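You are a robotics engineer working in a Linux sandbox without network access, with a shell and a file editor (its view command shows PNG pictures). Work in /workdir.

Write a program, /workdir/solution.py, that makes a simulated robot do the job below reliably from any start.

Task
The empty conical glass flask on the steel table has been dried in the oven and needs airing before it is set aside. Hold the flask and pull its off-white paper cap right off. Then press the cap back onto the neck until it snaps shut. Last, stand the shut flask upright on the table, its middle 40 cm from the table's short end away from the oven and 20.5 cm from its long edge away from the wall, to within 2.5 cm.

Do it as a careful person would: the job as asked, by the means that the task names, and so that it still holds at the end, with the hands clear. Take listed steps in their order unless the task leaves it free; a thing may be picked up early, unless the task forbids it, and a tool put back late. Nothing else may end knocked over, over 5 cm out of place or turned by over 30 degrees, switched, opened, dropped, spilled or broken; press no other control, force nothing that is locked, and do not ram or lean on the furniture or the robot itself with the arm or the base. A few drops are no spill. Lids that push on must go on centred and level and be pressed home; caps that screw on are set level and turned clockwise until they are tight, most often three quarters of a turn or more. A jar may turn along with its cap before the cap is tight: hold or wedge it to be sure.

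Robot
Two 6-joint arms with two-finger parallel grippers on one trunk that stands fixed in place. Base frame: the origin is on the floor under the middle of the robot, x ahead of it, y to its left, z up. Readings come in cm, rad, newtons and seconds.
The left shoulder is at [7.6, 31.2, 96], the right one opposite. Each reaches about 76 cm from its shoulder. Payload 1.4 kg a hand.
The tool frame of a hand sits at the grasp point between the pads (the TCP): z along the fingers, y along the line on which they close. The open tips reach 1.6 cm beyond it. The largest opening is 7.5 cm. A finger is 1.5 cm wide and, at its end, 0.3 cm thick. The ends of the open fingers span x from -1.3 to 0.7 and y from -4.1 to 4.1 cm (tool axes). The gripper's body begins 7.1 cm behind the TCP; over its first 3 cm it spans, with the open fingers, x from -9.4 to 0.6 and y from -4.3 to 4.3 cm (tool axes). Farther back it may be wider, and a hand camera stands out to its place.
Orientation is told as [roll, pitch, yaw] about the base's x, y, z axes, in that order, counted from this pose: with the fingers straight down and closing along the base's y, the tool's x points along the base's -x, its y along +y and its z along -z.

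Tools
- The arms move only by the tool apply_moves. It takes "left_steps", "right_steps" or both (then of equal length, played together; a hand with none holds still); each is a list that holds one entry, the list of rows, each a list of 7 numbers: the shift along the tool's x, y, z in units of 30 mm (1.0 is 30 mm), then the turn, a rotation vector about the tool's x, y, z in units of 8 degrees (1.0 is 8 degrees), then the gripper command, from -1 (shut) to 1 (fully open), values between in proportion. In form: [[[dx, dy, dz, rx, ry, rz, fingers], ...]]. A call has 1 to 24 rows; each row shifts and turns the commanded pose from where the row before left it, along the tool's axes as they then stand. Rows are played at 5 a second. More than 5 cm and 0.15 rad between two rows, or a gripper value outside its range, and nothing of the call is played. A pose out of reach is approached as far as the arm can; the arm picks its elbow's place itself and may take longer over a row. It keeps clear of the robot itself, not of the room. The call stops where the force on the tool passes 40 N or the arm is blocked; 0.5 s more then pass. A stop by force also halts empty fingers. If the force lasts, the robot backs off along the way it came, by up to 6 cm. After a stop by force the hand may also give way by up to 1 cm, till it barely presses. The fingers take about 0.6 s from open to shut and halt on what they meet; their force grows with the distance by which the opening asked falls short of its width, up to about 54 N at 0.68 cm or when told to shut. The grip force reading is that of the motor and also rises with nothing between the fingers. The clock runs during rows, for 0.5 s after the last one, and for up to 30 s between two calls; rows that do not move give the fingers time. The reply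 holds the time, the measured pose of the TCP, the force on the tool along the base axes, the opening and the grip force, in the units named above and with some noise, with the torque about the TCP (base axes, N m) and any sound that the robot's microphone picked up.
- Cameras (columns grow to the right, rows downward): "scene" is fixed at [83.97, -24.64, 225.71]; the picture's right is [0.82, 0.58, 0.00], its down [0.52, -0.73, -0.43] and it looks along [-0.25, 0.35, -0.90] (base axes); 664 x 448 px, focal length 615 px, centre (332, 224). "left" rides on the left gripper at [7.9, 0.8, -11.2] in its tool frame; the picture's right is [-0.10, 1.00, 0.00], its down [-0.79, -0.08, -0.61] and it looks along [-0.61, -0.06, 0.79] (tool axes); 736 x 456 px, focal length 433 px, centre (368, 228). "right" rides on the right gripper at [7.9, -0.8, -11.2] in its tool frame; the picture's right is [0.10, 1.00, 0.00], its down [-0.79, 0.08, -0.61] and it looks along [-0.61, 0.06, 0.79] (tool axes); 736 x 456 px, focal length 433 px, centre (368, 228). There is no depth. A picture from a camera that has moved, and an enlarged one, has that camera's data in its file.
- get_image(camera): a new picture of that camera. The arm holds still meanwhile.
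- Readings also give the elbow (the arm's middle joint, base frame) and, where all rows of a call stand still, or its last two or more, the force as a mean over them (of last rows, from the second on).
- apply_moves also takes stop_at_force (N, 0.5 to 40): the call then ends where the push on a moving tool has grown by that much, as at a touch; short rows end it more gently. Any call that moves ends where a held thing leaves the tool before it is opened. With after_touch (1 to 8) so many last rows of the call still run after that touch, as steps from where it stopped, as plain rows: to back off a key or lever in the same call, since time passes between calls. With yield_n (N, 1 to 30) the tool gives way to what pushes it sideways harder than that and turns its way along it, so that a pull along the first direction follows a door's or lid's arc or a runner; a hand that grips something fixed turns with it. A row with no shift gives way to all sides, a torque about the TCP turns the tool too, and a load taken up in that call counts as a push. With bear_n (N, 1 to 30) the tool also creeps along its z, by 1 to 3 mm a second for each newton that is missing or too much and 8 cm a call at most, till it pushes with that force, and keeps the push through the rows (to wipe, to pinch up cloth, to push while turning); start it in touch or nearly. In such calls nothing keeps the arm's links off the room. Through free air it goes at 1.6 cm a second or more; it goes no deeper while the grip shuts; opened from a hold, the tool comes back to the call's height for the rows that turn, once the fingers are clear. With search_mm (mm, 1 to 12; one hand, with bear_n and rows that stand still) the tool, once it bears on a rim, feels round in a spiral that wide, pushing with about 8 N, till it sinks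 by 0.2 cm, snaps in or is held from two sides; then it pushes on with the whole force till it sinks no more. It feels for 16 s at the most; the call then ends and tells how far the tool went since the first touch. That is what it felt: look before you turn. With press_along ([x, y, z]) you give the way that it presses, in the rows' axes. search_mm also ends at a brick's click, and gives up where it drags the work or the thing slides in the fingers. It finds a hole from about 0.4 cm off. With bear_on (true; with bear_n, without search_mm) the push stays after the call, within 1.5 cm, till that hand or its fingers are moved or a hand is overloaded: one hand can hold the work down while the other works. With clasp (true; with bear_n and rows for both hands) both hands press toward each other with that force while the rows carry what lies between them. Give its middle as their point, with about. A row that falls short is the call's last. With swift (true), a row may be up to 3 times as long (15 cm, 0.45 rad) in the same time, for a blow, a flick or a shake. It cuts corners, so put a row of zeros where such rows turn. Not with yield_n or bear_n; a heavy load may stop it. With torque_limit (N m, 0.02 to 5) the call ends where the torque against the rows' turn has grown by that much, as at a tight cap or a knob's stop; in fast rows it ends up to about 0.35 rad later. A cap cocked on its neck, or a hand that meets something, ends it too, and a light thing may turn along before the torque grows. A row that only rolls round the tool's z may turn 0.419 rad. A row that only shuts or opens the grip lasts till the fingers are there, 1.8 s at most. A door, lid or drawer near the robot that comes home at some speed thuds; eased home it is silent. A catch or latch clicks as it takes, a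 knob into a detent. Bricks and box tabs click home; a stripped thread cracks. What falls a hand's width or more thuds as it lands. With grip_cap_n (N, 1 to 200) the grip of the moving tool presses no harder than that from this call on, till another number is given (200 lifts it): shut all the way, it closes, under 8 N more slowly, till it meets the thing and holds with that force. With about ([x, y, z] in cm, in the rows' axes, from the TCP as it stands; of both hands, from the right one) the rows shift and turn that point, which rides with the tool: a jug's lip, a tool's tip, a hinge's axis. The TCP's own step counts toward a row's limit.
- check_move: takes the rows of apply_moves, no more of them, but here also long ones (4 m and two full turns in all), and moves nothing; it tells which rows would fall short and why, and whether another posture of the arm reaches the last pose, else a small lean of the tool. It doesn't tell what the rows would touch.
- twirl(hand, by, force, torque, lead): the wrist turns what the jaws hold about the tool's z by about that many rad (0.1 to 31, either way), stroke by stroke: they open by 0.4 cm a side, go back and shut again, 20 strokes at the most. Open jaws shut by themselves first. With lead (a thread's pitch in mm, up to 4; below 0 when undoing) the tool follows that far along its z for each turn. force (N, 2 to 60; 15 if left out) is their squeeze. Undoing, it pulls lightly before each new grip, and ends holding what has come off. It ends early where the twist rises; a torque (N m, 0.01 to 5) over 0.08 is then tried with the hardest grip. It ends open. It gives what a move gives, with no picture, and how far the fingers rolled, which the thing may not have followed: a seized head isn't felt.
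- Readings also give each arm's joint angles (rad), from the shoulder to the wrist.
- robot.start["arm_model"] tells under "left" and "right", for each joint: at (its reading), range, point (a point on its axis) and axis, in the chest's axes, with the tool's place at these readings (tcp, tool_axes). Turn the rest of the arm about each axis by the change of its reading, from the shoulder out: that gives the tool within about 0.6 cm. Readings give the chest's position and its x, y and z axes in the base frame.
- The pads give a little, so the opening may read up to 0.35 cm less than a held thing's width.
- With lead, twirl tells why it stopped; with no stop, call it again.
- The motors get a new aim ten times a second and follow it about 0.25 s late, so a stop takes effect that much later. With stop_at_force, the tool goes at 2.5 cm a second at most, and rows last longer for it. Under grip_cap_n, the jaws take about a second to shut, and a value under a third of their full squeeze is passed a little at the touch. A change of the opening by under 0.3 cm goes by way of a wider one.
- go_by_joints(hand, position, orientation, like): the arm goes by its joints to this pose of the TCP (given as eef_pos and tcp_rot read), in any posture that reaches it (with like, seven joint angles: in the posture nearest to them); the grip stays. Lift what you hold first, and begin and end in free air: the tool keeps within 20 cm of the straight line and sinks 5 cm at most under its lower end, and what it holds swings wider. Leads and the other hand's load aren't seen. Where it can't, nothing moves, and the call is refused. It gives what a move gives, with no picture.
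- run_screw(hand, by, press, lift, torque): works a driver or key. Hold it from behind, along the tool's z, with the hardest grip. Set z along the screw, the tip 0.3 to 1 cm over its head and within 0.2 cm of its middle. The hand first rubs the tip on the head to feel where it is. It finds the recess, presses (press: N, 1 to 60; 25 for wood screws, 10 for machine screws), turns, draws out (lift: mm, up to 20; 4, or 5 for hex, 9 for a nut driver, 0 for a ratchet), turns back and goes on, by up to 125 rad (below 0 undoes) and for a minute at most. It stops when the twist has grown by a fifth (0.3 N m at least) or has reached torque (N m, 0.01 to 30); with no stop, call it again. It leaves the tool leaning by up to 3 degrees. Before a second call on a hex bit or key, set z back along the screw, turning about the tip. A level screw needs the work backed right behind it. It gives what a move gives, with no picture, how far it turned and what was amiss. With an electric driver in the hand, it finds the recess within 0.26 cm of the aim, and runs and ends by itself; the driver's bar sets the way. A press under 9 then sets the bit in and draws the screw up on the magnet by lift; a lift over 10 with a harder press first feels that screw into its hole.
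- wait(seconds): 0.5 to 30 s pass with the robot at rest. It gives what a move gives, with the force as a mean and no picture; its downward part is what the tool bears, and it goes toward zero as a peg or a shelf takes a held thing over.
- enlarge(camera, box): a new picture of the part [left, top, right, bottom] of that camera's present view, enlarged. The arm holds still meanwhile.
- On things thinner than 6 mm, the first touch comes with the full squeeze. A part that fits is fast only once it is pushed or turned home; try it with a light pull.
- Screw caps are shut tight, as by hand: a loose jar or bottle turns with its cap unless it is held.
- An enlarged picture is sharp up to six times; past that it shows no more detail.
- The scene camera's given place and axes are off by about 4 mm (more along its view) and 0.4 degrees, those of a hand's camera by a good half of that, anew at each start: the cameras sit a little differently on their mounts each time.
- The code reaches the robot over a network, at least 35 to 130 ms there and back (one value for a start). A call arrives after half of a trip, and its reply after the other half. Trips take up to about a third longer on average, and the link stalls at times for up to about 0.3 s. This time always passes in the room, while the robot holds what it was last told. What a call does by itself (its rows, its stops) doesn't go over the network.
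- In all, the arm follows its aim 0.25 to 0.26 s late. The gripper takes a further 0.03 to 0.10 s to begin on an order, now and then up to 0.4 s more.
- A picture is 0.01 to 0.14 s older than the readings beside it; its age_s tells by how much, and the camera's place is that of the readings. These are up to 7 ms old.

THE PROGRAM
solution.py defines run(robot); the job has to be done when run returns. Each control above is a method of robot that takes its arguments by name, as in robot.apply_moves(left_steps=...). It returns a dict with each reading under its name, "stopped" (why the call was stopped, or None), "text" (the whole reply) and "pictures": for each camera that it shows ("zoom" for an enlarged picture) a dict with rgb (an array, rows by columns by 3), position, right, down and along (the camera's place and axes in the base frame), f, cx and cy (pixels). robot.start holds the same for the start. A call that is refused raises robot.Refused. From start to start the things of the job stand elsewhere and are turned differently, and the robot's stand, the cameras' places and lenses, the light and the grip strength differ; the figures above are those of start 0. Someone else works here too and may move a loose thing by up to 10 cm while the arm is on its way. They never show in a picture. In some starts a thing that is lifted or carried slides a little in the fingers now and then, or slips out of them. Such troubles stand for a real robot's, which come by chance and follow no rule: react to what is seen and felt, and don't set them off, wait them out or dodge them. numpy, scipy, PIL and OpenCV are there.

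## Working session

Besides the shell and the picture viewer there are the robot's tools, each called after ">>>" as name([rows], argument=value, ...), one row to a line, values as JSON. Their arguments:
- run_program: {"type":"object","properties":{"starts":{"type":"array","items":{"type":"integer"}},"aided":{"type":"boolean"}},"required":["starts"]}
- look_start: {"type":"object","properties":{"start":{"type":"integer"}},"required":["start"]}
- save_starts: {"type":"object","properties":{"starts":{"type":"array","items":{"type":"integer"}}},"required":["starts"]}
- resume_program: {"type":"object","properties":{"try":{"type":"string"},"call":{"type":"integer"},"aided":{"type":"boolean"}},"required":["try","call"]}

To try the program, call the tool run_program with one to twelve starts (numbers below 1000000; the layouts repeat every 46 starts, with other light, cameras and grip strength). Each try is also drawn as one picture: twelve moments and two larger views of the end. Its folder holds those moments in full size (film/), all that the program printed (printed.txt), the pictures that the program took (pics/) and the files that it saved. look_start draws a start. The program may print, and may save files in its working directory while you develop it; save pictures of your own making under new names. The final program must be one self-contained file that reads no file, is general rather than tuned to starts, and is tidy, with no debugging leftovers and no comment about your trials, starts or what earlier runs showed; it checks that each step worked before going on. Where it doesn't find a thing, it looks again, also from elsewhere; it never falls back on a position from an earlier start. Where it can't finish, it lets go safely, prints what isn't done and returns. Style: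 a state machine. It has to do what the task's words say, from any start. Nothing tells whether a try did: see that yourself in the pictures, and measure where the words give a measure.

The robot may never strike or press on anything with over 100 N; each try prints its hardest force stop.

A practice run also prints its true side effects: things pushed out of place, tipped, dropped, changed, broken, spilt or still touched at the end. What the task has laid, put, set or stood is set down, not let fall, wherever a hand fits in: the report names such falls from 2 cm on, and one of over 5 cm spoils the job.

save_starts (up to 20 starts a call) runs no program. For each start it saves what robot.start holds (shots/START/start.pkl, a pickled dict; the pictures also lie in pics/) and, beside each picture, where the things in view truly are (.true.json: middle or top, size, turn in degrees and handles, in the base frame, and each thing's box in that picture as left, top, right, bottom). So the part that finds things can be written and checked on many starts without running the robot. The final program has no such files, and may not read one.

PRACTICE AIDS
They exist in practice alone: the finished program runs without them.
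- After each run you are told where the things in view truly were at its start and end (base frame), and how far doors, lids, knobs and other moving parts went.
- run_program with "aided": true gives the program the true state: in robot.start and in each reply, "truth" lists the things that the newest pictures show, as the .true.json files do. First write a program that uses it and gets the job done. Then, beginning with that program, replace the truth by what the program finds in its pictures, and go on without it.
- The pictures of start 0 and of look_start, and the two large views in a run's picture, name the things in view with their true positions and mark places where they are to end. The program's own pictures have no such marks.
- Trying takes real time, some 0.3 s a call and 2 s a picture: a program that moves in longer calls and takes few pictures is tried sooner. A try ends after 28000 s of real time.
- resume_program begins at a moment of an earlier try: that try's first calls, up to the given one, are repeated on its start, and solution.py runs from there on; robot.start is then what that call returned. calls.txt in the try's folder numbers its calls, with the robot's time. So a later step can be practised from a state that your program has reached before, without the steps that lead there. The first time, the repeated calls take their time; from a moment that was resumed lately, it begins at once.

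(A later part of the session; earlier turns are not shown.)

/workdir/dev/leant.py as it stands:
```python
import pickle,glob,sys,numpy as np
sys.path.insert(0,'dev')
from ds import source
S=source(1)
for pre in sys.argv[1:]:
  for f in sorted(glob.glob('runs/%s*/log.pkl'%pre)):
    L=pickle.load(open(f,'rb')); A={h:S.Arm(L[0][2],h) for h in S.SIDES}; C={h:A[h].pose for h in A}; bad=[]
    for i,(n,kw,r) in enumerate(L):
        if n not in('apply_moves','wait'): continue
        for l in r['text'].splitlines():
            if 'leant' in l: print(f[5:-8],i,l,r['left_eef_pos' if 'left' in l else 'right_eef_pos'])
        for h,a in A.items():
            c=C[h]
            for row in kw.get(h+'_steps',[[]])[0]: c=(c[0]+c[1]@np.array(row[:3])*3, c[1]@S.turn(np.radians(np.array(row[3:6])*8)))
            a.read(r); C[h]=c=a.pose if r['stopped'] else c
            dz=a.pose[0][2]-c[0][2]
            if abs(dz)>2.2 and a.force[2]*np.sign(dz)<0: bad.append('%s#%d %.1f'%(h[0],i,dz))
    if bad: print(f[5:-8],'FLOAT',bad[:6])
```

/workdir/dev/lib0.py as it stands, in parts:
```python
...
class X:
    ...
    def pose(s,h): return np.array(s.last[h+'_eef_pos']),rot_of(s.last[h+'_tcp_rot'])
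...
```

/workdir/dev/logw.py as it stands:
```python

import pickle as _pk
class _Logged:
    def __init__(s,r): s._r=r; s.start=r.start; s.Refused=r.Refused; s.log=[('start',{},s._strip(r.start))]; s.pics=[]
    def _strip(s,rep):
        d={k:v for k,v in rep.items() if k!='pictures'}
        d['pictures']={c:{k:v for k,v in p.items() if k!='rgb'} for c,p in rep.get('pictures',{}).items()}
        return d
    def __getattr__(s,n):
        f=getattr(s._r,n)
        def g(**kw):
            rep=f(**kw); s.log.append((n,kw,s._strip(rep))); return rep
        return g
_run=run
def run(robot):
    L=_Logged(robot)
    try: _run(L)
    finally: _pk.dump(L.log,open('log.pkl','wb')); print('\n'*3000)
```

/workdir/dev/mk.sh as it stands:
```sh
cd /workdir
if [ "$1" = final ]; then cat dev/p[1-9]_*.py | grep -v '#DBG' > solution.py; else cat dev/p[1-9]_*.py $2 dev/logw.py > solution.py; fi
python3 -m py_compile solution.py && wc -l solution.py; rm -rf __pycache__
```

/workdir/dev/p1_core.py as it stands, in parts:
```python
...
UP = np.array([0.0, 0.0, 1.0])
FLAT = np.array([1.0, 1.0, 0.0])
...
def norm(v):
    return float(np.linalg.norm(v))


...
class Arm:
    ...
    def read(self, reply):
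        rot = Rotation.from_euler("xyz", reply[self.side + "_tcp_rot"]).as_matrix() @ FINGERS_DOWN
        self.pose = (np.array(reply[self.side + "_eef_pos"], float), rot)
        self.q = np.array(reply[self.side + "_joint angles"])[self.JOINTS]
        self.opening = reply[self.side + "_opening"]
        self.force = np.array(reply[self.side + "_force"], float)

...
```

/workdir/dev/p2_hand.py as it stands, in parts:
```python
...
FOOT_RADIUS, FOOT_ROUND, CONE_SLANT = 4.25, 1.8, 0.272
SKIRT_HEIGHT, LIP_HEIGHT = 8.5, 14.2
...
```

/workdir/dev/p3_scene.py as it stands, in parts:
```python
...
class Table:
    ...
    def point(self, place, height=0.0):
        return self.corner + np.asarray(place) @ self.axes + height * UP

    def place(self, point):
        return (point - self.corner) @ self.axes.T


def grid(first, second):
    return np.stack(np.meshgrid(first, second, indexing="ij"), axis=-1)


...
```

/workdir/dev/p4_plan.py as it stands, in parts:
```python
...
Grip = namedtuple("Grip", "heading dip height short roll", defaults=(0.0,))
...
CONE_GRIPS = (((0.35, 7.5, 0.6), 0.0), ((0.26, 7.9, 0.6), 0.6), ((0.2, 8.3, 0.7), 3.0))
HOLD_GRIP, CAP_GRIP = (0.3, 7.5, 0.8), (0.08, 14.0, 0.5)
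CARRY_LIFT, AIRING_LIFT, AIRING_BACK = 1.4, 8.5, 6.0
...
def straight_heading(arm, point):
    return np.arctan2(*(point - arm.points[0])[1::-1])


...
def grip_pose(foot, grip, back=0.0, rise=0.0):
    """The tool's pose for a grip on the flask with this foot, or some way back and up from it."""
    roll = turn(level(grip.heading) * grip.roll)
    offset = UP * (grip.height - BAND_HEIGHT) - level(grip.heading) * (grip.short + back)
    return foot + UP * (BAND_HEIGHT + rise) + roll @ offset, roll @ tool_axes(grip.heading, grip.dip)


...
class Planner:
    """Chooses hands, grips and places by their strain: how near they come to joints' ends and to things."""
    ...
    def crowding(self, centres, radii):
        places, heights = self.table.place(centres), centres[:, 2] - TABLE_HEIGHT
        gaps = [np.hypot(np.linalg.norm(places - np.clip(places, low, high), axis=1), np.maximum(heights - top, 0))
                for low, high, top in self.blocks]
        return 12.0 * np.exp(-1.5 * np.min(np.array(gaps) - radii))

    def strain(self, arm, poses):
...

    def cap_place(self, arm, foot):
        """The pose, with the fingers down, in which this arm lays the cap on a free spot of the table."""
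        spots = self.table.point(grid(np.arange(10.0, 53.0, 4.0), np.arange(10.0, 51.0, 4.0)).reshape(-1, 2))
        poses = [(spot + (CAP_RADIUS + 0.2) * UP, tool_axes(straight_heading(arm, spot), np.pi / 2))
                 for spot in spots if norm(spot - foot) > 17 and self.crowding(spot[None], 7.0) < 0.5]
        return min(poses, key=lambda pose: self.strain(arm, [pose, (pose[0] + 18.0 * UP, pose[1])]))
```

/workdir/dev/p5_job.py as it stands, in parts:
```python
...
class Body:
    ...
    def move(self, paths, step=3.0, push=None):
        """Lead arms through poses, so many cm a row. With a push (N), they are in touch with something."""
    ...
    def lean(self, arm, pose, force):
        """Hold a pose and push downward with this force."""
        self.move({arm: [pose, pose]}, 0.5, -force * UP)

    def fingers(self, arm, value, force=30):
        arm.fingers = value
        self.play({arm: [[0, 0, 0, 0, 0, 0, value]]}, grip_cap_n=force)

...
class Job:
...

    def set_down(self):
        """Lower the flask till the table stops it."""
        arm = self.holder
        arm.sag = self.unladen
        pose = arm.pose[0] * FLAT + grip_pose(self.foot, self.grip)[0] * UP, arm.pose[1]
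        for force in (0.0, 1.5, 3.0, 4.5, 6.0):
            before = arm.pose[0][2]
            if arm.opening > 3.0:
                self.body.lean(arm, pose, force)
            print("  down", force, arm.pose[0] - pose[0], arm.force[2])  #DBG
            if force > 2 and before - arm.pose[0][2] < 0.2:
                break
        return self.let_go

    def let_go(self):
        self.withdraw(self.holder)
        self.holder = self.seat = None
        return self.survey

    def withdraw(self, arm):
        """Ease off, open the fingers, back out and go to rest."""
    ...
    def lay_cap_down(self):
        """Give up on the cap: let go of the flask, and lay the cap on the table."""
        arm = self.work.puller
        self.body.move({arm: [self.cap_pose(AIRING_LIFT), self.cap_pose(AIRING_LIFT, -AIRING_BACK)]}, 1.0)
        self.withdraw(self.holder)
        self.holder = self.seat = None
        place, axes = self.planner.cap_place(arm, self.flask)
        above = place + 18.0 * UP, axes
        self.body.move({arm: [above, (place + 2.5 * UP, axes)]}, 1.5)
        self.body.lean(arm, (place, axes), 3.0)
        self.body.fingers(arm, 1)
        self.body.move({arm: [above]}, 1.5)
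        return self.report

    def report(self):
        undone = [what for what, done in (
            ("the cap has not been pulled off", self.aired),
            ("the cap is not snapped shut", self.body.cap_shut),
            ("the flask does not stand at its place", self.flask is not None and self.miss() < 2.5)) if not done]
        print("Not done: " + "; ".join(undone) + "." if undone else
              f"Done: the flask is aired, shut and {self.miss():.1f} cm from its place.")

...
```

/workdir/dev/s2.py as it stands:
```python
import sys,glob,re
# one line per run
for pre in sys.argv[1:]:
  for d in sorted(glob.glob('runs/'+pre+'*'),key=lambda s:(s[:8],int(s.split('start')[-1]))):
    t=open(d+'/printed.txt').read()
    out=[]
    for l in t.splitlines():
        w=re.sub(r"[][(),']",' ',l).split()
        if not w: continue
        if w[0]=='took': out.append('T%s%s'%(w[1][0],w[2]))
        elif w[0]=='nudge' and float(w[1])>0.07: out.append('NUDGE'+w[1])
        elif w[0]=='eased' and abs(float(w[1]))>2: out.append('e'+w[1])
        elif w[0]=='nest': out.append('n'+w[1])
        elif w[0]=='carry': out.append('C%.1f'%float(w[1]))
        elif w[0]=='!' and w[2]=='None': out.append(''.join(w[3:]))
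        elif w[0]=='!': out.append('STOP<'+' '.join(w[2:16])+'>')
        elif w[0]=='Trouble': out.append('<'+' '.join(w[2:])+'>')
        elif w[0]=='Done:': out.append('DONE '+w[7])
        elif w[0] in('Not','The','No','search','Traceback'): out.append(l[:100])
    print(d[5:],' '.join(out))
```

>>> run_program(starts=[5,29,3,7,11,24], aided=true)

```text
start 5: the program ran to its end; ended at 131 s after 104 calls; force stops 0; side effects: none; picture: runs/028_start5/film.png
truly, at the start (base frame, cm): conical flask middle [55.1, 2.5, 97.1], turned -90.0 degrees; prep table top top [90.0, 12.4, 90.0], turned 0.0 degrees; sample box lid middle [60.8, 30.0, 94.1], turned -180.0 degrees; sample box middle [60.8, 30.0, 92.3], turned -180.0 degrees; paper cover middle [55.1, 2.5, 102.7], turned -90.0 degrees; petri dish middle [40.0, 0.0, 90.7], turned -180.0 degrees; oven flex middle [88.3, 42.7, 104.2]
truly, at the end (base frame, cm): conical flask middle [68.9, 3.1, 97.1], turned -155.0 degrees; prep table top top [90.0, 12.4, 90.0], turned 0.0 degrees; sample box lid middle [60.8, 30.0, 94.1], turned -180.0 degrees; sample box middle [60.8, 30.0, 92.3], turned -180.0 degrees; petri dish middle [40.0, 0.0, 90.7], turned -180.0 degrees

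start 29: the program ran to its end; ended at 184 s after 133 calls; force stops 0; side effects: none; picture: runs/028_start29/film.png
truly, at the start (base frame, cm): conical flask middle [75.6, -4.5, 97.1], turned -72.0 degrees; prep table top top [82.4, -20.0, 90.0], turned -90.0 degrees; petri dish middle [70.0, 30.0, 90.7], turned 90.0 degrees
truly, at the end (base frame, cm): conical flask middle [73.2, 0.5, 97.1], turned -68.0 degrees; prep table top top [82.4, -20.0, 90.0], turned -90.0 degrees; lab oven door middle [64.1, -47.3, 125.5], turned to 0.0 degrees (shut 0.0, open 110.0); petri dish middle [70.0, 30.0, 90.7], turned 90.0 degrees
truly, parts that move: lab oven door turns from 0 (shut) to 110 (open) degrees: 0 at the start, 0 to 0 on the way, 0 at the end

start 3: the program ran to its end; ended at 81 s after 57 calls; force stops 0; side effects: none; picture: runs/028_start3/film.png
truly, at the start (base frame, cm): conical flask middle [54.2, 2.7, 97.1], turned 78.0 degrees; prep table top top [90.0, 12.4, 90.0], turned 0.0 degrees; sample box lid middle [61.4, 30.0, 94.1], turned -180.0 degrees; sample box middle [61.4, 30.0, 92.3], turned -180.0 degrees; paper cover middle [54.2, 2.7, 102.7], turned 78.0 degrees; petri dish middle [40.0, 0.0, 90.7], turned -180.0 degrees; oven flex middle [88.3, 42.7, 104.2]
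truly, at the end (base frame, cm): conical flask middle [53.9, 2.6, 97.1], turned 79.0 degrees; prep table top top [90.0, 12.4, 90.0], turned 0.0 degrees; paper cover middle [39.6, 17.9, 92.3], turned 74.0 degrees; petri dish middle [40.0, 0.0, 90.7], turned -180.0 degrees; sample box lid middle [61.4, 30.0, 94.1], turned -180.0 degrees; sample box middle [61.4, 30.0, 92.3], turned -180.0 degrees

start 7: the program ran to its end; ended at 86 s after 51 calls; force stops 0; side effects: none; picture: runs/028_start7/film.png
truly, at the start (base frame, cm): conical flask middle [57.2, -0.3, 97.1], turned -143.0 degrees; prep table top top [77.4, -35.0, 90.0], turned -90.0 degrees; petri dish middle [65.0, 15.0, 90.7], turned 90.0 degrees; paper cover middle [57.2, -0.3, 102.7], turned -143.0 degrees
truly, at the end (base frame, cm): conical flask middle [57.5, -0.3, 97.1], turned -144.0 degrees; prep table top top [77.4, -35.0, 90.0], turned -90.0 degrees; petri dish middle [67.6, 14.8, 90.7], turned 85.0 degrees; paper cover middle [79.8, 20.6, 92.5], turned -85.0 degrees; sample box lid middle [95.0, -5.3, 94.1], turned 90.0 degrees; sample box middle [95.0, -5.3, 92.3], turned 90.0 degrees; lab oven door middle [59.1, -62.3, 125.5], turned to 0.0 degrees (shut 0.0, open 110.0)
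truly, parts that move: lab oven door turns from 0 (shut) to 110 (open) degrees: 0 at the start, 0 to 0 on the way, 0 at the end

start 11: the program ran to its end; ended at 116 s after 85 calls; force stops 0; side effects: none; picture: runs/028_start11/film.png
truly, at the start (base frame, cm): conical flask middle [54.5, -2.6, 97.1], turned -131.0 degrees; prep table top top [90.0, 12.4, 90.0], turned 0.0 degrees; sample box lid middle [65.0, 19.3, 94.1], turned -180.0 degrees; sample box middle [65.0, 19.3, 92.3], turned -180.0 degrees; petri dish middle [40.0, 0.0, 90.7], turned -180.0 degrees; paper cover middle [54.5, -2.6, 102.7], turned -131.0 degrees; oven flex middle [88.3, 42.7, 104.2]
truly, at the end (base frame, cm): conical flask middle [69.3, 3.4, 97.1], turned 169.0 degrees; prep table top top [90.0, 12.4, 90.0], turned 0.0 degrees; petri dish middle [40.0, 0.0, 90.7], turned -180.0 degrees; sample box lid middle [65.0, 19.3, 94.1], turned -180.0 degrees; sample box middle [65.0, 19.3, 92.3], turned -180.0 degrees

start 24: the program ran to its end; ended at 148 s after 115 calls; force stops 0; side effects: none; picture: runs/028_start24/film.png
truly, at the start (base frame, cm): conical flask middle [62.4, -23.6, 97.1], turned -171.0 degrees; prep table top top [77.4, -35.0, 90.0], turned -90.0 degrees; paper cover middle [62.4, -23.6, 102.7], turned -171.0 degrees; petri dish middle [65.0, 15.0, 90.7], turned 90.0 degrees
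truly, at the end (base frame, cm): conical flask middle [68.2, -15.2, 97.1], turned 133.0 degrees; prep table top top [77.4, -35.0, 90.0], turned -90.0 degrees; paper cover middle [68.2, -15.2, 102.7], turned 132.0 degrees; petri dish middle [65.0, 15.0, 90.7], turned 90.0 degrees; lab oven door middle [59.1, -62.3, 125.5], turned to 0.0 degrees (shut 0.0, open 110.0)
truly, parts that move: lab oven door turns from 0 (shut) to 110 (open) degrees: 0 at the start, 0 to 0 on the way, 0 at the end
```

```bash
cd /workdir && python3 dev/s2.py 028; python3 dev/leant.py 028
```

```text
028_start3 No mode lay Tr5.91 NUDGE0.18 pop Not done: the cap is not snapped shut; the flask does not stand at its place.
028_start5 No mode search search [ 55.81   2.36 100.04] search [ 55.38   3.58 102.17] e-3.7 e-3.7 Tr5.58 e4.5 e6.1 pop n3.52 snap C1.6 search None search None search None search None search [73.9  -1.03 98.06] search None DONE 0.7
028_start7 No mode lay Tr5.76 pop STOP<stopped in row 23 left hand : the arm was blocked hand on something> Not done: the cap is not snapped shut; the flask does not stand at its place.
028_start11 No mode moved <pick_up: the flask is not where it was seen> Tr5.67 pop n3.17 snap C1.7 DONE 0.6
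028_start24 No mode search search [ 62.54 -25.99 101.41] search [ 63.31 -23.47 103.35] Tr5.55 C0.5 search [ 51.38  -7.56 101.58] search [ 52.45  -6.24 103.  ] Tr5.78 pop n3.29 snap C1.1 search None search [ 71.94 -13.95 103.44] DONE 0.9
028_start29 No mode blind search [ 82.99 -11.22  96.79] search [ 77.12  -3.46 101.86] Tr5.53 C22.4 Tl5.85 pop snap pop n3.45 snap Tl5.3 C5.3 DONE 0.4
028_start29 FLOAT ['r#26 -2.7']
```

```bash
cd /workdir && python3 - <<'E'
p='dev/p4_plan.py'; s=open(p).read()
a=s.index("    def cap_place(")
s=s[:a]+'''    def cap_place(self, arm, foot):
        """The poses by which this arm comes down to stand the cap on a free spot of the table."""
        spots = self.table.point(grid(np.arange(8.0, 53.0, 4.0), np.arange(8.0, 53.0, 4.0)).reshape(-1, 2))
        ways = [[grip_pose(spot, Grip(straight_heading(arm, spot), *LAYING_GRIP), rise=rise) for rise in (16.0, 2.5, 0.0)]
                for spot in spots if norm(spot - foot) > 14 and self.crowding(spot[None], 5.0) < 0.5]
        flask = self.table.place(foot)
        wary = Planner(self.arms, self.table, [*self.blocks, (flask - FOOT_RADIUS, flask + FOOT_RADIUS, LIP_HEIGHT)])
        return min(ways, key=lambda poses: wary.strain(arm, poses) + 0.05 * norm(poses[0][0] - arm.pose[0]))
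'''
s=s.replace("HOLD_GRIP, CAP_GRIP = (0.3, 7.5, 0.8), (0.08, 14.0, 0.5)","HOLD_GRIP, CAP_GRIP, LAYING_GRIP = (0.3, 7.5, 0.8), (0.08, 14.0, 0.5), (0.55, 4.5, 0.0)")
open(p,'w').write(s)
p='dev/p5_job.py'; s=open(p).read()
a=s.index("        place, axes = self.planner.cap_place"); b=s.index("    def report(self")
s=s[:a]+'''        *way, pose = self.planner.cap_place(arm, self.flask)
        self.body.move({arm: way}, 1.5)
        self.body.lower(arm, pose)
        self.withdraw(arm)
        return self.report

'''+s[b:]
s=s.replace("and lay the cap on the table","and stand the cap on the table")
a=s.index("    def set_down(self"); b=s.index("    def let_go(self")
s=s[:a]+'''    def set_down(self):
        arm = self.holder
        arm.sag = self.unladen
        if arm.opening > 3.0:
            self.body.lower(arm, (arm.pose[0] * FLAT + grip_pose(self.foot, self.grip)[0] * UP, arm.pose[1]))
        return self.let_go

'''+s[b:]
s=s.replace('''    def fingers(self, arm''','''    def lower(self, arm, pose):
        """Lower a held thing to a pose, and on from there till the table stops it."""
        for force in (0.0, 1.5, 3.0, 4.5, 6.0):
            before = arm.pose[0][2]
            self.lean(arm, pose, force)
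            print("  down", force, arm.pose[0] - pose[0], arm.force[2])  #DBG
            if arm.opening < 3.0 or force > 2 and before - arm.pose[0][2] < 0.2:
                break

    def fingers(self, arm''')
open(p,'w').write(s)
E
sh dev/mk.sh dev dev/x7.py
```

```text
1142 solution.py
```

>>> run_program(starts=[3,7,53], aided=true)

```text
start 3: the program ran to its end; ended at 84 s after 61 calls; force stops 0; side effects: none; picture: runs/029_start3/film.png
truly, at the start (base frame, cm): conical flask middle [54.2, 2.7, 97.1], turned 78.0 degrees; prep table top top [90.0, 12.4, 90.0], turned 0.0 degrees; sample box lid middle [61.4, 30.0, 94.1], turned -180.0 degrees; sample box middle [61.4, 30.0, 92.3], turned -180.0 degrees; paper cover middle [54.2, 2.7, 102.7], turned 78.0 degrees; petri dish middle [40.0, 0.0, 90.7], turned -180.0 degrees; oven flex middle [88.3, 42.7, 104.2]
truly, at the end (base frame, cm): conical flask middle [53.9, 2.3, 97.1], turned 77.0 degrees; prep table top top [90.0, 12.4, 90.0], turned 0.0 degrees; paper cover middle [45.4, 16.1, 92.5], turned 130.0 degrees; sample box lid middle [61.4, 30.0, 94.1], turned -180.0 degrees; sample box middle [61.4, 30.0, 92.3], turned -180.0 degrees; petri dish middle [40.0, 0.0, 90.7], turned -180.0 degrees

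start 7: the program ran to its end; ended at 89 s after 59 calls; force stops 0; side effects: none; picture: runs/029_start7/film.png
truly, at the start (base frame, cm): conical flask middle [57.2, -0.3, 97.1], turned -143.0 degrees; prep table top top [77.4, -35.0, 90.0], turned -90.0 degrees; petri dish middle [65.0, 15.0, 90.7], turned 90.0 degrees; paper cover middle [57.2, -0.3, 102.7], turned -143.0 degrees
truly, at the end (base frame, cm): conical flask middle [57.2, -0.3, 97.1], turned -143.0 degrees; prep table top top [77.4, -35.0, 90.0], turned -90.0 degrees; petri dish middle [65.0, 15.0, 90.7], turned 90.0 degrees; lab oven door middle [59.1, -62.3, 125.5], turned to 0.0 degrees (shut 0.0, open 110.0)
truly, parts that move: lab oven door turns from 0 (shut) to 110 (open) degrees: 0 at the start, 0 to 0 on the way, 0 at the end

start 53: the program ran to its end; ended at 87 s after 55 calls; force stops 0; side effects: none; picture: runs/029_start53/film.png
truly, at the start (base frame, cm): conical flask middle [57.2, -0.3, 97.1], turned -143.0 degrees; prep table top top [77.4, -35.0, 90.0], turned -90.0 degrees; petri dish middle [65.0, 15.0, 90.7], turned 90.0 degrees; paper cover middle [57.2, -0.3, 102.7], turned -143.0 degrees
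truly, at the end (base frame, cm): conical flask middle [57.5, -0.4, 97.1], turned -143.0 degrees; prep table top top [77.4, -35.0, 90.0], turned -90.0 degrees; petri dish middle [65.0, 15.0, 90.7], turned 90.0 degrees; lab oven door middle [59.1, -62.3, 125.5], turned to 0.0 degrees (shut 0.0, open 110.0)
truly, parts that move: lab oven door turns from 0 (shut) to 110 (open) degrees: 0 at the start, 0 to 0 on the way, 0 at the end
```

```bash
cd /workdir && python3 dev/s2.py 029; python3 dev/leant.py 029; sh dev/mk.sh dev
```

```text
029_start3 No mode lay Tr5.84 NUDGE0.41 pop Not done: the cap is not snapped shut; the flask does not stand at its place.
029_start7 No mode lay Tr5.75 pop Not done: the cap is not snapped shut; the flask does not stand at its place.
029_start53 No mode lay Tr5.9 pop Not done: the cap is not snapped shut; the flask does not stand at its place.
1115 solution.py
```

>>> run_program(starts=[212,213,214,215,216,217,218,219,220,221,222,223])

```text
start 212: the program ran to its end; ended at 114 s after 89 calls; force stops 0; side effects: none; picture: runs/030_start212/film.png
truly, at the start (base frame, cm): conical flask middle [57.8, 4.1, 97.1], turned 22.0 degrees; prep table top top [77.4, -25.0, 90.0], turned -90.0 degrees; petri dish middle [65.0, 25.0, 90.7], turned 90.0 degrees; paper cover middle [57.8, 4.1, 102.7], turned 22.0 degrees
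truly, at the end (base frame, cm): conical flask middle [68.9, -4.5, 97.1], turned -36.0 degrees; prep table top top [77.4, -25.0, 90.0], turned -90.0 degrees; lab oven door middle [59.1, -52.3, 125.5], turned to 0.0 degrees (shut 0.0, open 110.0); petri dish middle [65.0, 25.0, 90.7], turned 90.0 degrees; paper cover middle [68.9, -4.5, 102.7], turned -35.0 degrees
truly, parts that move: lab oven door turns from 0 (shut) to 110 (open) degrees: 0 at the start, 0 to 0 on the way, 0 at the end

start 213: the program ran to its end; ended at 254 s after 160 calls; force stops 0; side effects: none; picture: runs/030_start213/film.png
truly, at the start (base frame, cm): conical flask middle [75.6, -4.5, 97.1], turned -72.0 degrees; prep table top top [82.4, -20.0, 90.0], turned -90.0 degrees; petri dish middle [70.0, 30.0, 90.7], turned 90.0 degrees
truly, at the end (base frame, cm): conical flask middle [72.6, -0.2, 97.1], turned -69.0 degrees; prep table top top [82.4, -20.0, 90.0], turned -90.0 degrees; lab oven door middle [64.1, -47.3, 125.5], turned to 0.0 degrees (shut 0.0, open 110.0); petri dish middle [70.0, 30.0, 90.7], turned 90.0 degrees
truly, parts that move: lab oven door turns from 0 (shut) to 110 (open) degrees: 0 at the start, 0 to 0 on the way, 0 at the end

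start 214: the program ran to its end; ended at 142 s after 100 calls; force stops 0; side effects: none; picture: runs/030_start214/film.png
truly, at the start (base frame, cm): conical flask middle [60.4, 4.9, 97.1], turned -102.0 degrees; prep table top top [90.0, 12.4, 90.0], turned 0.0 degrees; sample box lid middle [60.7, 30.0, 94.1], turned -180.0 degrees; sample box middle [60.7, 30.0, 92.3], turned -180.0 degrees; paper cover middle [60.4, 4.9, 102.7], turned -102.0 degrees; petri dish middle [40.0, 0.0, 90.7], turned -180.0 degrees; oven flex middle [88.3, 42.7, 104.2]
truly, at the end (base frame, cm): conical flask middle [70.1, 3.1, 97.1], turned -44.0 degrees; prep table top top [90.0, 12.4, 90.0], turned 0.0 degrees; sample box lid middle [60.7, 30.0, 94.1], turned -180.0 degrees; sample box middle [60.7, 30.0, 92.3], turned -180.0 degrees; petri dish middle [40.0, 0.0, 90.7], turned -180.0 degrees

start 215: the program ran to its end; ended at 147 s after 100 calls; force stops 0; side effects: none; picture: runs/030_start215/film.png
truly, at the start (base frame, cm): conical flask middle [62.7, 8.8, 97.1], turned 131.0 degrees; prep table top top [90.0, 12.4, 90.0], turned 0.0 degrees; paper cover middle [62.7, 8.8, 102.7], turned 131.0 degrees; sample box lid middle [75.0, 30.0, 94.1], turned -180.0 degrees; sample box middle [75.0, 30.0, 92.3], turned -180.0 degrees; petri dish middle [40.0, 0.0, 90.7], turned -180.0 degrees; oven flex middle [88.3, 42.7, 104.2]
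truly, at the end (base frame, cm): conical flask middle [70.6, 3.4, 97.1], turned -168.0 degrees; prep table top top [90.0, 12.4, 90.0], turned 0.0 degrees; petri dish middle [40.0, 0.0, 90.7], turned -180.0 degrees; sample box lid middle [75.0, 30.0, 94.1], turned -180.0 degrees

start 216: the program ran to its end; ended at 181 s after 121 calls; force stops 0; side effects: none; picture: runs/030_start216/film.png
truly, at the start (base frame, cm): conical flask middle [67.2, -5.2, 97.1], turned -104.0 degrees; prep table top top [82.4, -20.0, 90.0], turned -90.0 degrees; petri dish middle [70.0, 30.0, 90.7], turned 90.0 degrees; paper cover middle [67.2, -5.2, 102.7], turned -104.0 degrees
truly, at the end (base frame, cm): conical flask middle [72.6, -0.3, 97.1], turned -105.0 degrees; prep table top top [82.4, -20.0, 90.0], turned -90.0 degrees; lab oven door middle [64.1, -47.3, 125.5], turned to 0.0 degrees (shut 0.0, open 110.0); petri dish middle [70.0, 30.0, 90.7], turned 90.0 degrees
truly, parts that move: lab oven door turns from 0 (shut) to 110 (open) degrees: 0 at the start, 0 to 0 on the way, 0 at the end

start 217: the program ran to its end; ended at 138 s after 99 calls; force stops 0; side effects: none; picture: runs/030_start217/film.png
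truly, at the start (base frame, cm): conical flask middle [67.7, 12.0, 97.1], turned 162.0 degrees; prep table top top [90.0, 17.4, 90.0], turned 0.0 degrees; sample box lid middle [70.9, 35.0, 94.1], turned -180.0 degrees; sample box middle [70.9, 35.0, 92.3], turned -180.0 degrees; paper cover middle [67.7, 12.0, 102.7], turned 162.0 degrees; petri dish middle [40.0, 5.0, 90.7], turned -180.0 degrees; oven flex middle [88.3, 47.7, 104.2]
truly, at the end (base frame, cm): conical flask middle [69.8, 8.2, 97.1], turned -142.0 degrees; prep table top top [90.0, 17.4, 90.0], turned 0.0 degrees; petri dish middle [40.0, 5.0, 90.7], turned -180.0 degrees; sample box lid middle [70.9, 35.0, 94.1], turned -180.0 degrees; sample box middle [70.9, 35.0, 92.3], turned -180.0 degrees; paper cover middle [69.8, 8.2, 102.7], turned -142.0 degrees

start 218: the program ran to its end; ended at 147 s after 106 calls; force stops 0; side effects: none; picture: runs/030_start218/film.png
truly, at the start (base frame, cm): conical flask middle [59.5, 5.5, 97.1], turned 161.0 degrees; prep table top top [90.0, 17.4, 90.0], turned 0.0 degrees; sample box lid middle [65.0, 25.1, 94.1], turned -180.0 degrees; sample box middle [65.0, 25.1, 92.3], turned -180.0 degrees; paper cover middle [59.5, 5.5, 102.7], turned 161.0 degrees; petri dish middle [40.0, 5.0, 90.7], turned -180.0 degrees; oven flex middle [88.3, 47.7, 104.2]
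truly, at the end (base frame, cm): conical flask middle [69.5, 8.5, 97.1], turned -119.0 degrees; prep table top top [90.0, 17.4, 90.0], turned 0.0 degrees; petri dish middle [40.0, 5.0, 90.7], turned -180.0 degrees; sample box lid middle [65.0, 25.1, 94.1], turned -180.0 degrees; sample box middle [65.0, 25.1, 92.3], turned -180.0 degrees; paper cover middle [69.5, 8.5, 102.7], turned -119.0 degrees

start 219: the program ran to its end; ended at 133 s after 99 calls; force stops 0; side effects: none; picture: runs/030_start219/film.png
truly, at the start (base frame, cm): conical flask middle [43.5, 20.5, 97.1], turned 173.0 degrees; prep table top top [90.0, 22.4, 90.0], turned 0.0 degrees; paper cover middle [43.5, 20.5, 102.7], turned 173.0 degrees; petri dish middle [40.0, 10.0, 90.7], turned -180.0 degrees; sample box lid middle [65.0, 46.9, 94.1], turned 180.0 degrees; sample box middle [65.0, 46.9, 92.3], turned -180.0 degrees
truly, at the end (base frame, cm): conical flask middle [70.0, 12.7, 97.1], turned -122.0 degrees; prep table top top [90.0, 22.4, 90.0], turned 0.0 degrees; petri dish middle [40.0, 10.0, 90.7], turned -180.0 degrees; sample box lid middle [65.0, 46.9, 94.1], turned 180.0 degrees; sample box middle [65.0, 46.9, 92.3], turned -180.0 degrees; paper cover middle [70.0, 12.7, 102.7], turned -122.0 degrees

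start 220: the program ran to its end; ended at 106 s after 77 calls; force stops 0; side effects: none; picture: runs/030_start220/film.png
truly, at the start (base frame, cm): conical flask middle [59.1, 1.9, 97.1], turned 12.0 degrees; prep table top top [77.4, -35.0, 90.0], turned -90.0 degrees; petri dish middle [65.0, 15.0, 90.7], turned 90.0 degrees; paper cover middle [59.1, 1.9, 102.7], turned 12.0 degrees
truly, at the end (base frame, cm): conical flask middle [67.1, -14.3, 97.1], turned -44.0 degrees; prep table top top [77.4, -35.0, 90.0], turned -90.0 degrees; paper cover middle [67.1, -14.3, 102.7], turned -45.0 degrees; petri dish middle [65.0, 15.0, 90.7], turned 90.0 degrees; lab oven door middle [59.1, -62.3, 125.5], turned to 0.0 degrees (shut 0.0, open 110.0)
truly, parts that move: lab oven door turns from 0 (shut) to 110 (open) degrees: 0 at the start, 0 to 0 on the way, 0 at the end

start 221: the program ran to its end; ended at 100 s after 68 calls; force stops 0; side effects: none; picture: runs/030_start221/film.png
truly, at the start (base frame, cm): conical flask middle [53.7, 1.6, 97.1], turned 107.0 degrees; prep table top top [90.0, 12.4, 90.0], turned 0.0 degrees; sample box lid middle [65.0, 24.1, 94.1], turned -180.0 degrees; sample box middle [65.0, 24.1, 92.3], turned -180.0 degrees; paper cover middle [53.7, 1.6, 102.7], turned 107.0 degrees; petri dish middle [40.0, 0.0, 90.7], turned -180.0 degrees; oven flex middle [88.3, 42.7, 104.2]
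truly, at the end (base frame, cm): conical flask middle [69.5, 2.4, 97.1], turned 169.0 degrees; prep table top top [90.0, 12.4, 90.0], turned 0.0 degrees; sample box lid middle [65.0, 24.1, 94.1], turned -180.0 degrees; petri dish middle [40.0, 0.0, 90.7], turned -180.0 degrees; sample box middle [65.0, 24.1, 92.3], turned -180.0 degrees

start 222: the program ran to its end; ended at 150 s after 97 calls; force stops 0; side effects: none; picture: runs/030_start222/film.png
truly, at the start (base frame, cm): conical flask middle [69.0, -15.5, 97.1], turned -9.0 degrees; prep table top top [82.4, -20.0, 90.0], turned -90.0 degrees; petri dish middle [70.0, 30.0, 90.7], turned 90.0 degrees; paper cover middle [69.0, -15.5, 102.7], turned -9.0 degrees
truly, at the end (base frame, cm): conical flask middle [73.0, 0.1, 97.1], turned 86.0 degrees; prep table top top [82.4, -20.0, 90.0], turned -90.0 degrees; lab oven door middle [64.1, -47.3, 125.5], turned to 0.0 degrees (shut 0.0, open 110.0); petri dish middle [70.0, 30.0, 90.7], turned 90.0 degrees
truly, parts that move: lab oven door turns from 0 (shut) to 110 (open) degrees: 0 at the start, 0 to 0 on the way, 0 at the end

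start 223: the program ran to its end; ended at 146 s after 106 calls; force stops 0; side effects: none; picture: runs/030_start223/film.png
truly, at the start (base frame, cm): conical flask middle [63.1, 1.9, 97.1], turned 168.0 degrees; prep table top top [90.0, 17.4, 90.0], turned 0.0 degrees; sample box lid middle [76.6, 35.0, 94.1], turned -180.0 degrees; petri dish middle [40.0, 5.0, 90.7], turned -180.0 degrees; sample box middle [76.6, 35.0, 92.3], turned -180.0 degrees; paper cover middle [63.1, 1.9, 102.7], turned 168.0 degrees; oven flex middle [88.3, 47.7, 104.2]
truly, at the end (base frame, cm): conical flask middle [69.7, 7.7, 97.1], turned -122.0 degrees; prep table top top [90.0, 17.4, 90.0], turned 0.0 degrees; petri dish middle [40.0, 5.0, 90.7], turned -180.0 degrees; paper cover middle [69.7, 7.7, 102.7], turned -122.0 degrees
```

```bash
cd /workdir && python3 dev/s2.py 030; python3 dev/leant.py 030
```

```text
030_start212 e-3.5 Tr6.03 NUDGE0.19 pop n3.26 snap C1.5 DONE 1.0
030_start213 <pick_up: the flask is not where it was seen> Tr5.5 C3.8 <carry_over: the right hand did not get to its place> Tr5.37 C2.9 Tl6.01 pop n3.43 snap Tr5.04 C2.8 DONE 0.8
030_start214 Tl5.95 C0.6 Tl5.78 pop snap pop n3.27 snap C1.3 DONE 0.2
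030_start215 Tl5.58 C0.5 Tl5.89 pop n3.38 snap C1.4 DONE 0.9
030_start216 Tr5.66 C0.8 Tl5.58 pop n3.31 snap Tr5.27 C3.4 DONE 0.6
030_start217 Tl5.64 C0.7 Tl5.88 pop n3.35 snap C1.4 DONE 0.2
030_start218 Tl5.55 C0.6 Tl5.76 pop snap pop n3.29 snap C1.5 DONE 0.3
030_start219 Tl5.47 pop n3.32 snap C2.0 Tl5.73 C0.9 DONE 0.3
030_start220 e-3.4 e-3.4 Tr5.79 pop n3.39 snap C1.6 DONE 0.9
030_start221 Tl5.8 pop n3.42 snap C1.4 DONE 0.6
030_start222 Tr5.61 C3.7 Tl5.95 pop snap pop n3.45 snap C3.8 DONE 0.1
030_start223 Tr5.76 C0.7 <hold_flask: the flask is not where it was seen> Tl5.65 pop snap pop n3.48 snap C1.3 DONE 0.5
030_start213 FLOAT ['r#25 -2.5', 'r#54 -2.4', 'r#56 -2.9', 'r#57 -2.5']
```

```bash
cd /workdir; ls; ls dev | head -100; cat dev/mk.sh; wc dev/p*.py
```

```text
dev
pics
runs
shots
solution.py
start0
cmd.py
ds.py
e1.py
e2.py
e3.py
e4.py
e5.py
e6.py
e7.py
e8.py
e9.py
eb.py
kin.py
lay.py
leant.py
lg.py
lib0.py
logw.py
m1.png
m2.png
mk.sh
mont.py
moved.py
old_p5.txt
old_p5b.txt
p1_core.py
p2_hand.py
p3_scene.py
p4_plan.py
p5_job.py
pr.sh
s2.py
slip.py
sm.sh
t1.py
t10.py
t11.py
t12.py
t2.py
t3.py
t4.py
t5.py
t6.py
t7.py
t8.py
t9.py
v.py
x1.py
x2.py
x3.py
x4.py
x5.py
x6.py
x7.py
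cd /workdir
if [ "$1" = final ]; then cat dev/p[1-9]_*.py | grep -v '#DBG' > solution.py; else cat dev/p[1-9]_*.py $2 dev/logw.py > solution.py; fi
python3 -m py_compile solution.py && wc -l solution.py; rm -rf __pycache__
  153   777  6299 dev/p1_core.py
  158  1044  7864 dev/p2_hand.py
  186  1320 10361 dev/p3_scene.py
  151  1073  8614 dev/p4_plan.py
  449  2584 22869 dev/p5_job.py
 1097  6798 56007 total
```

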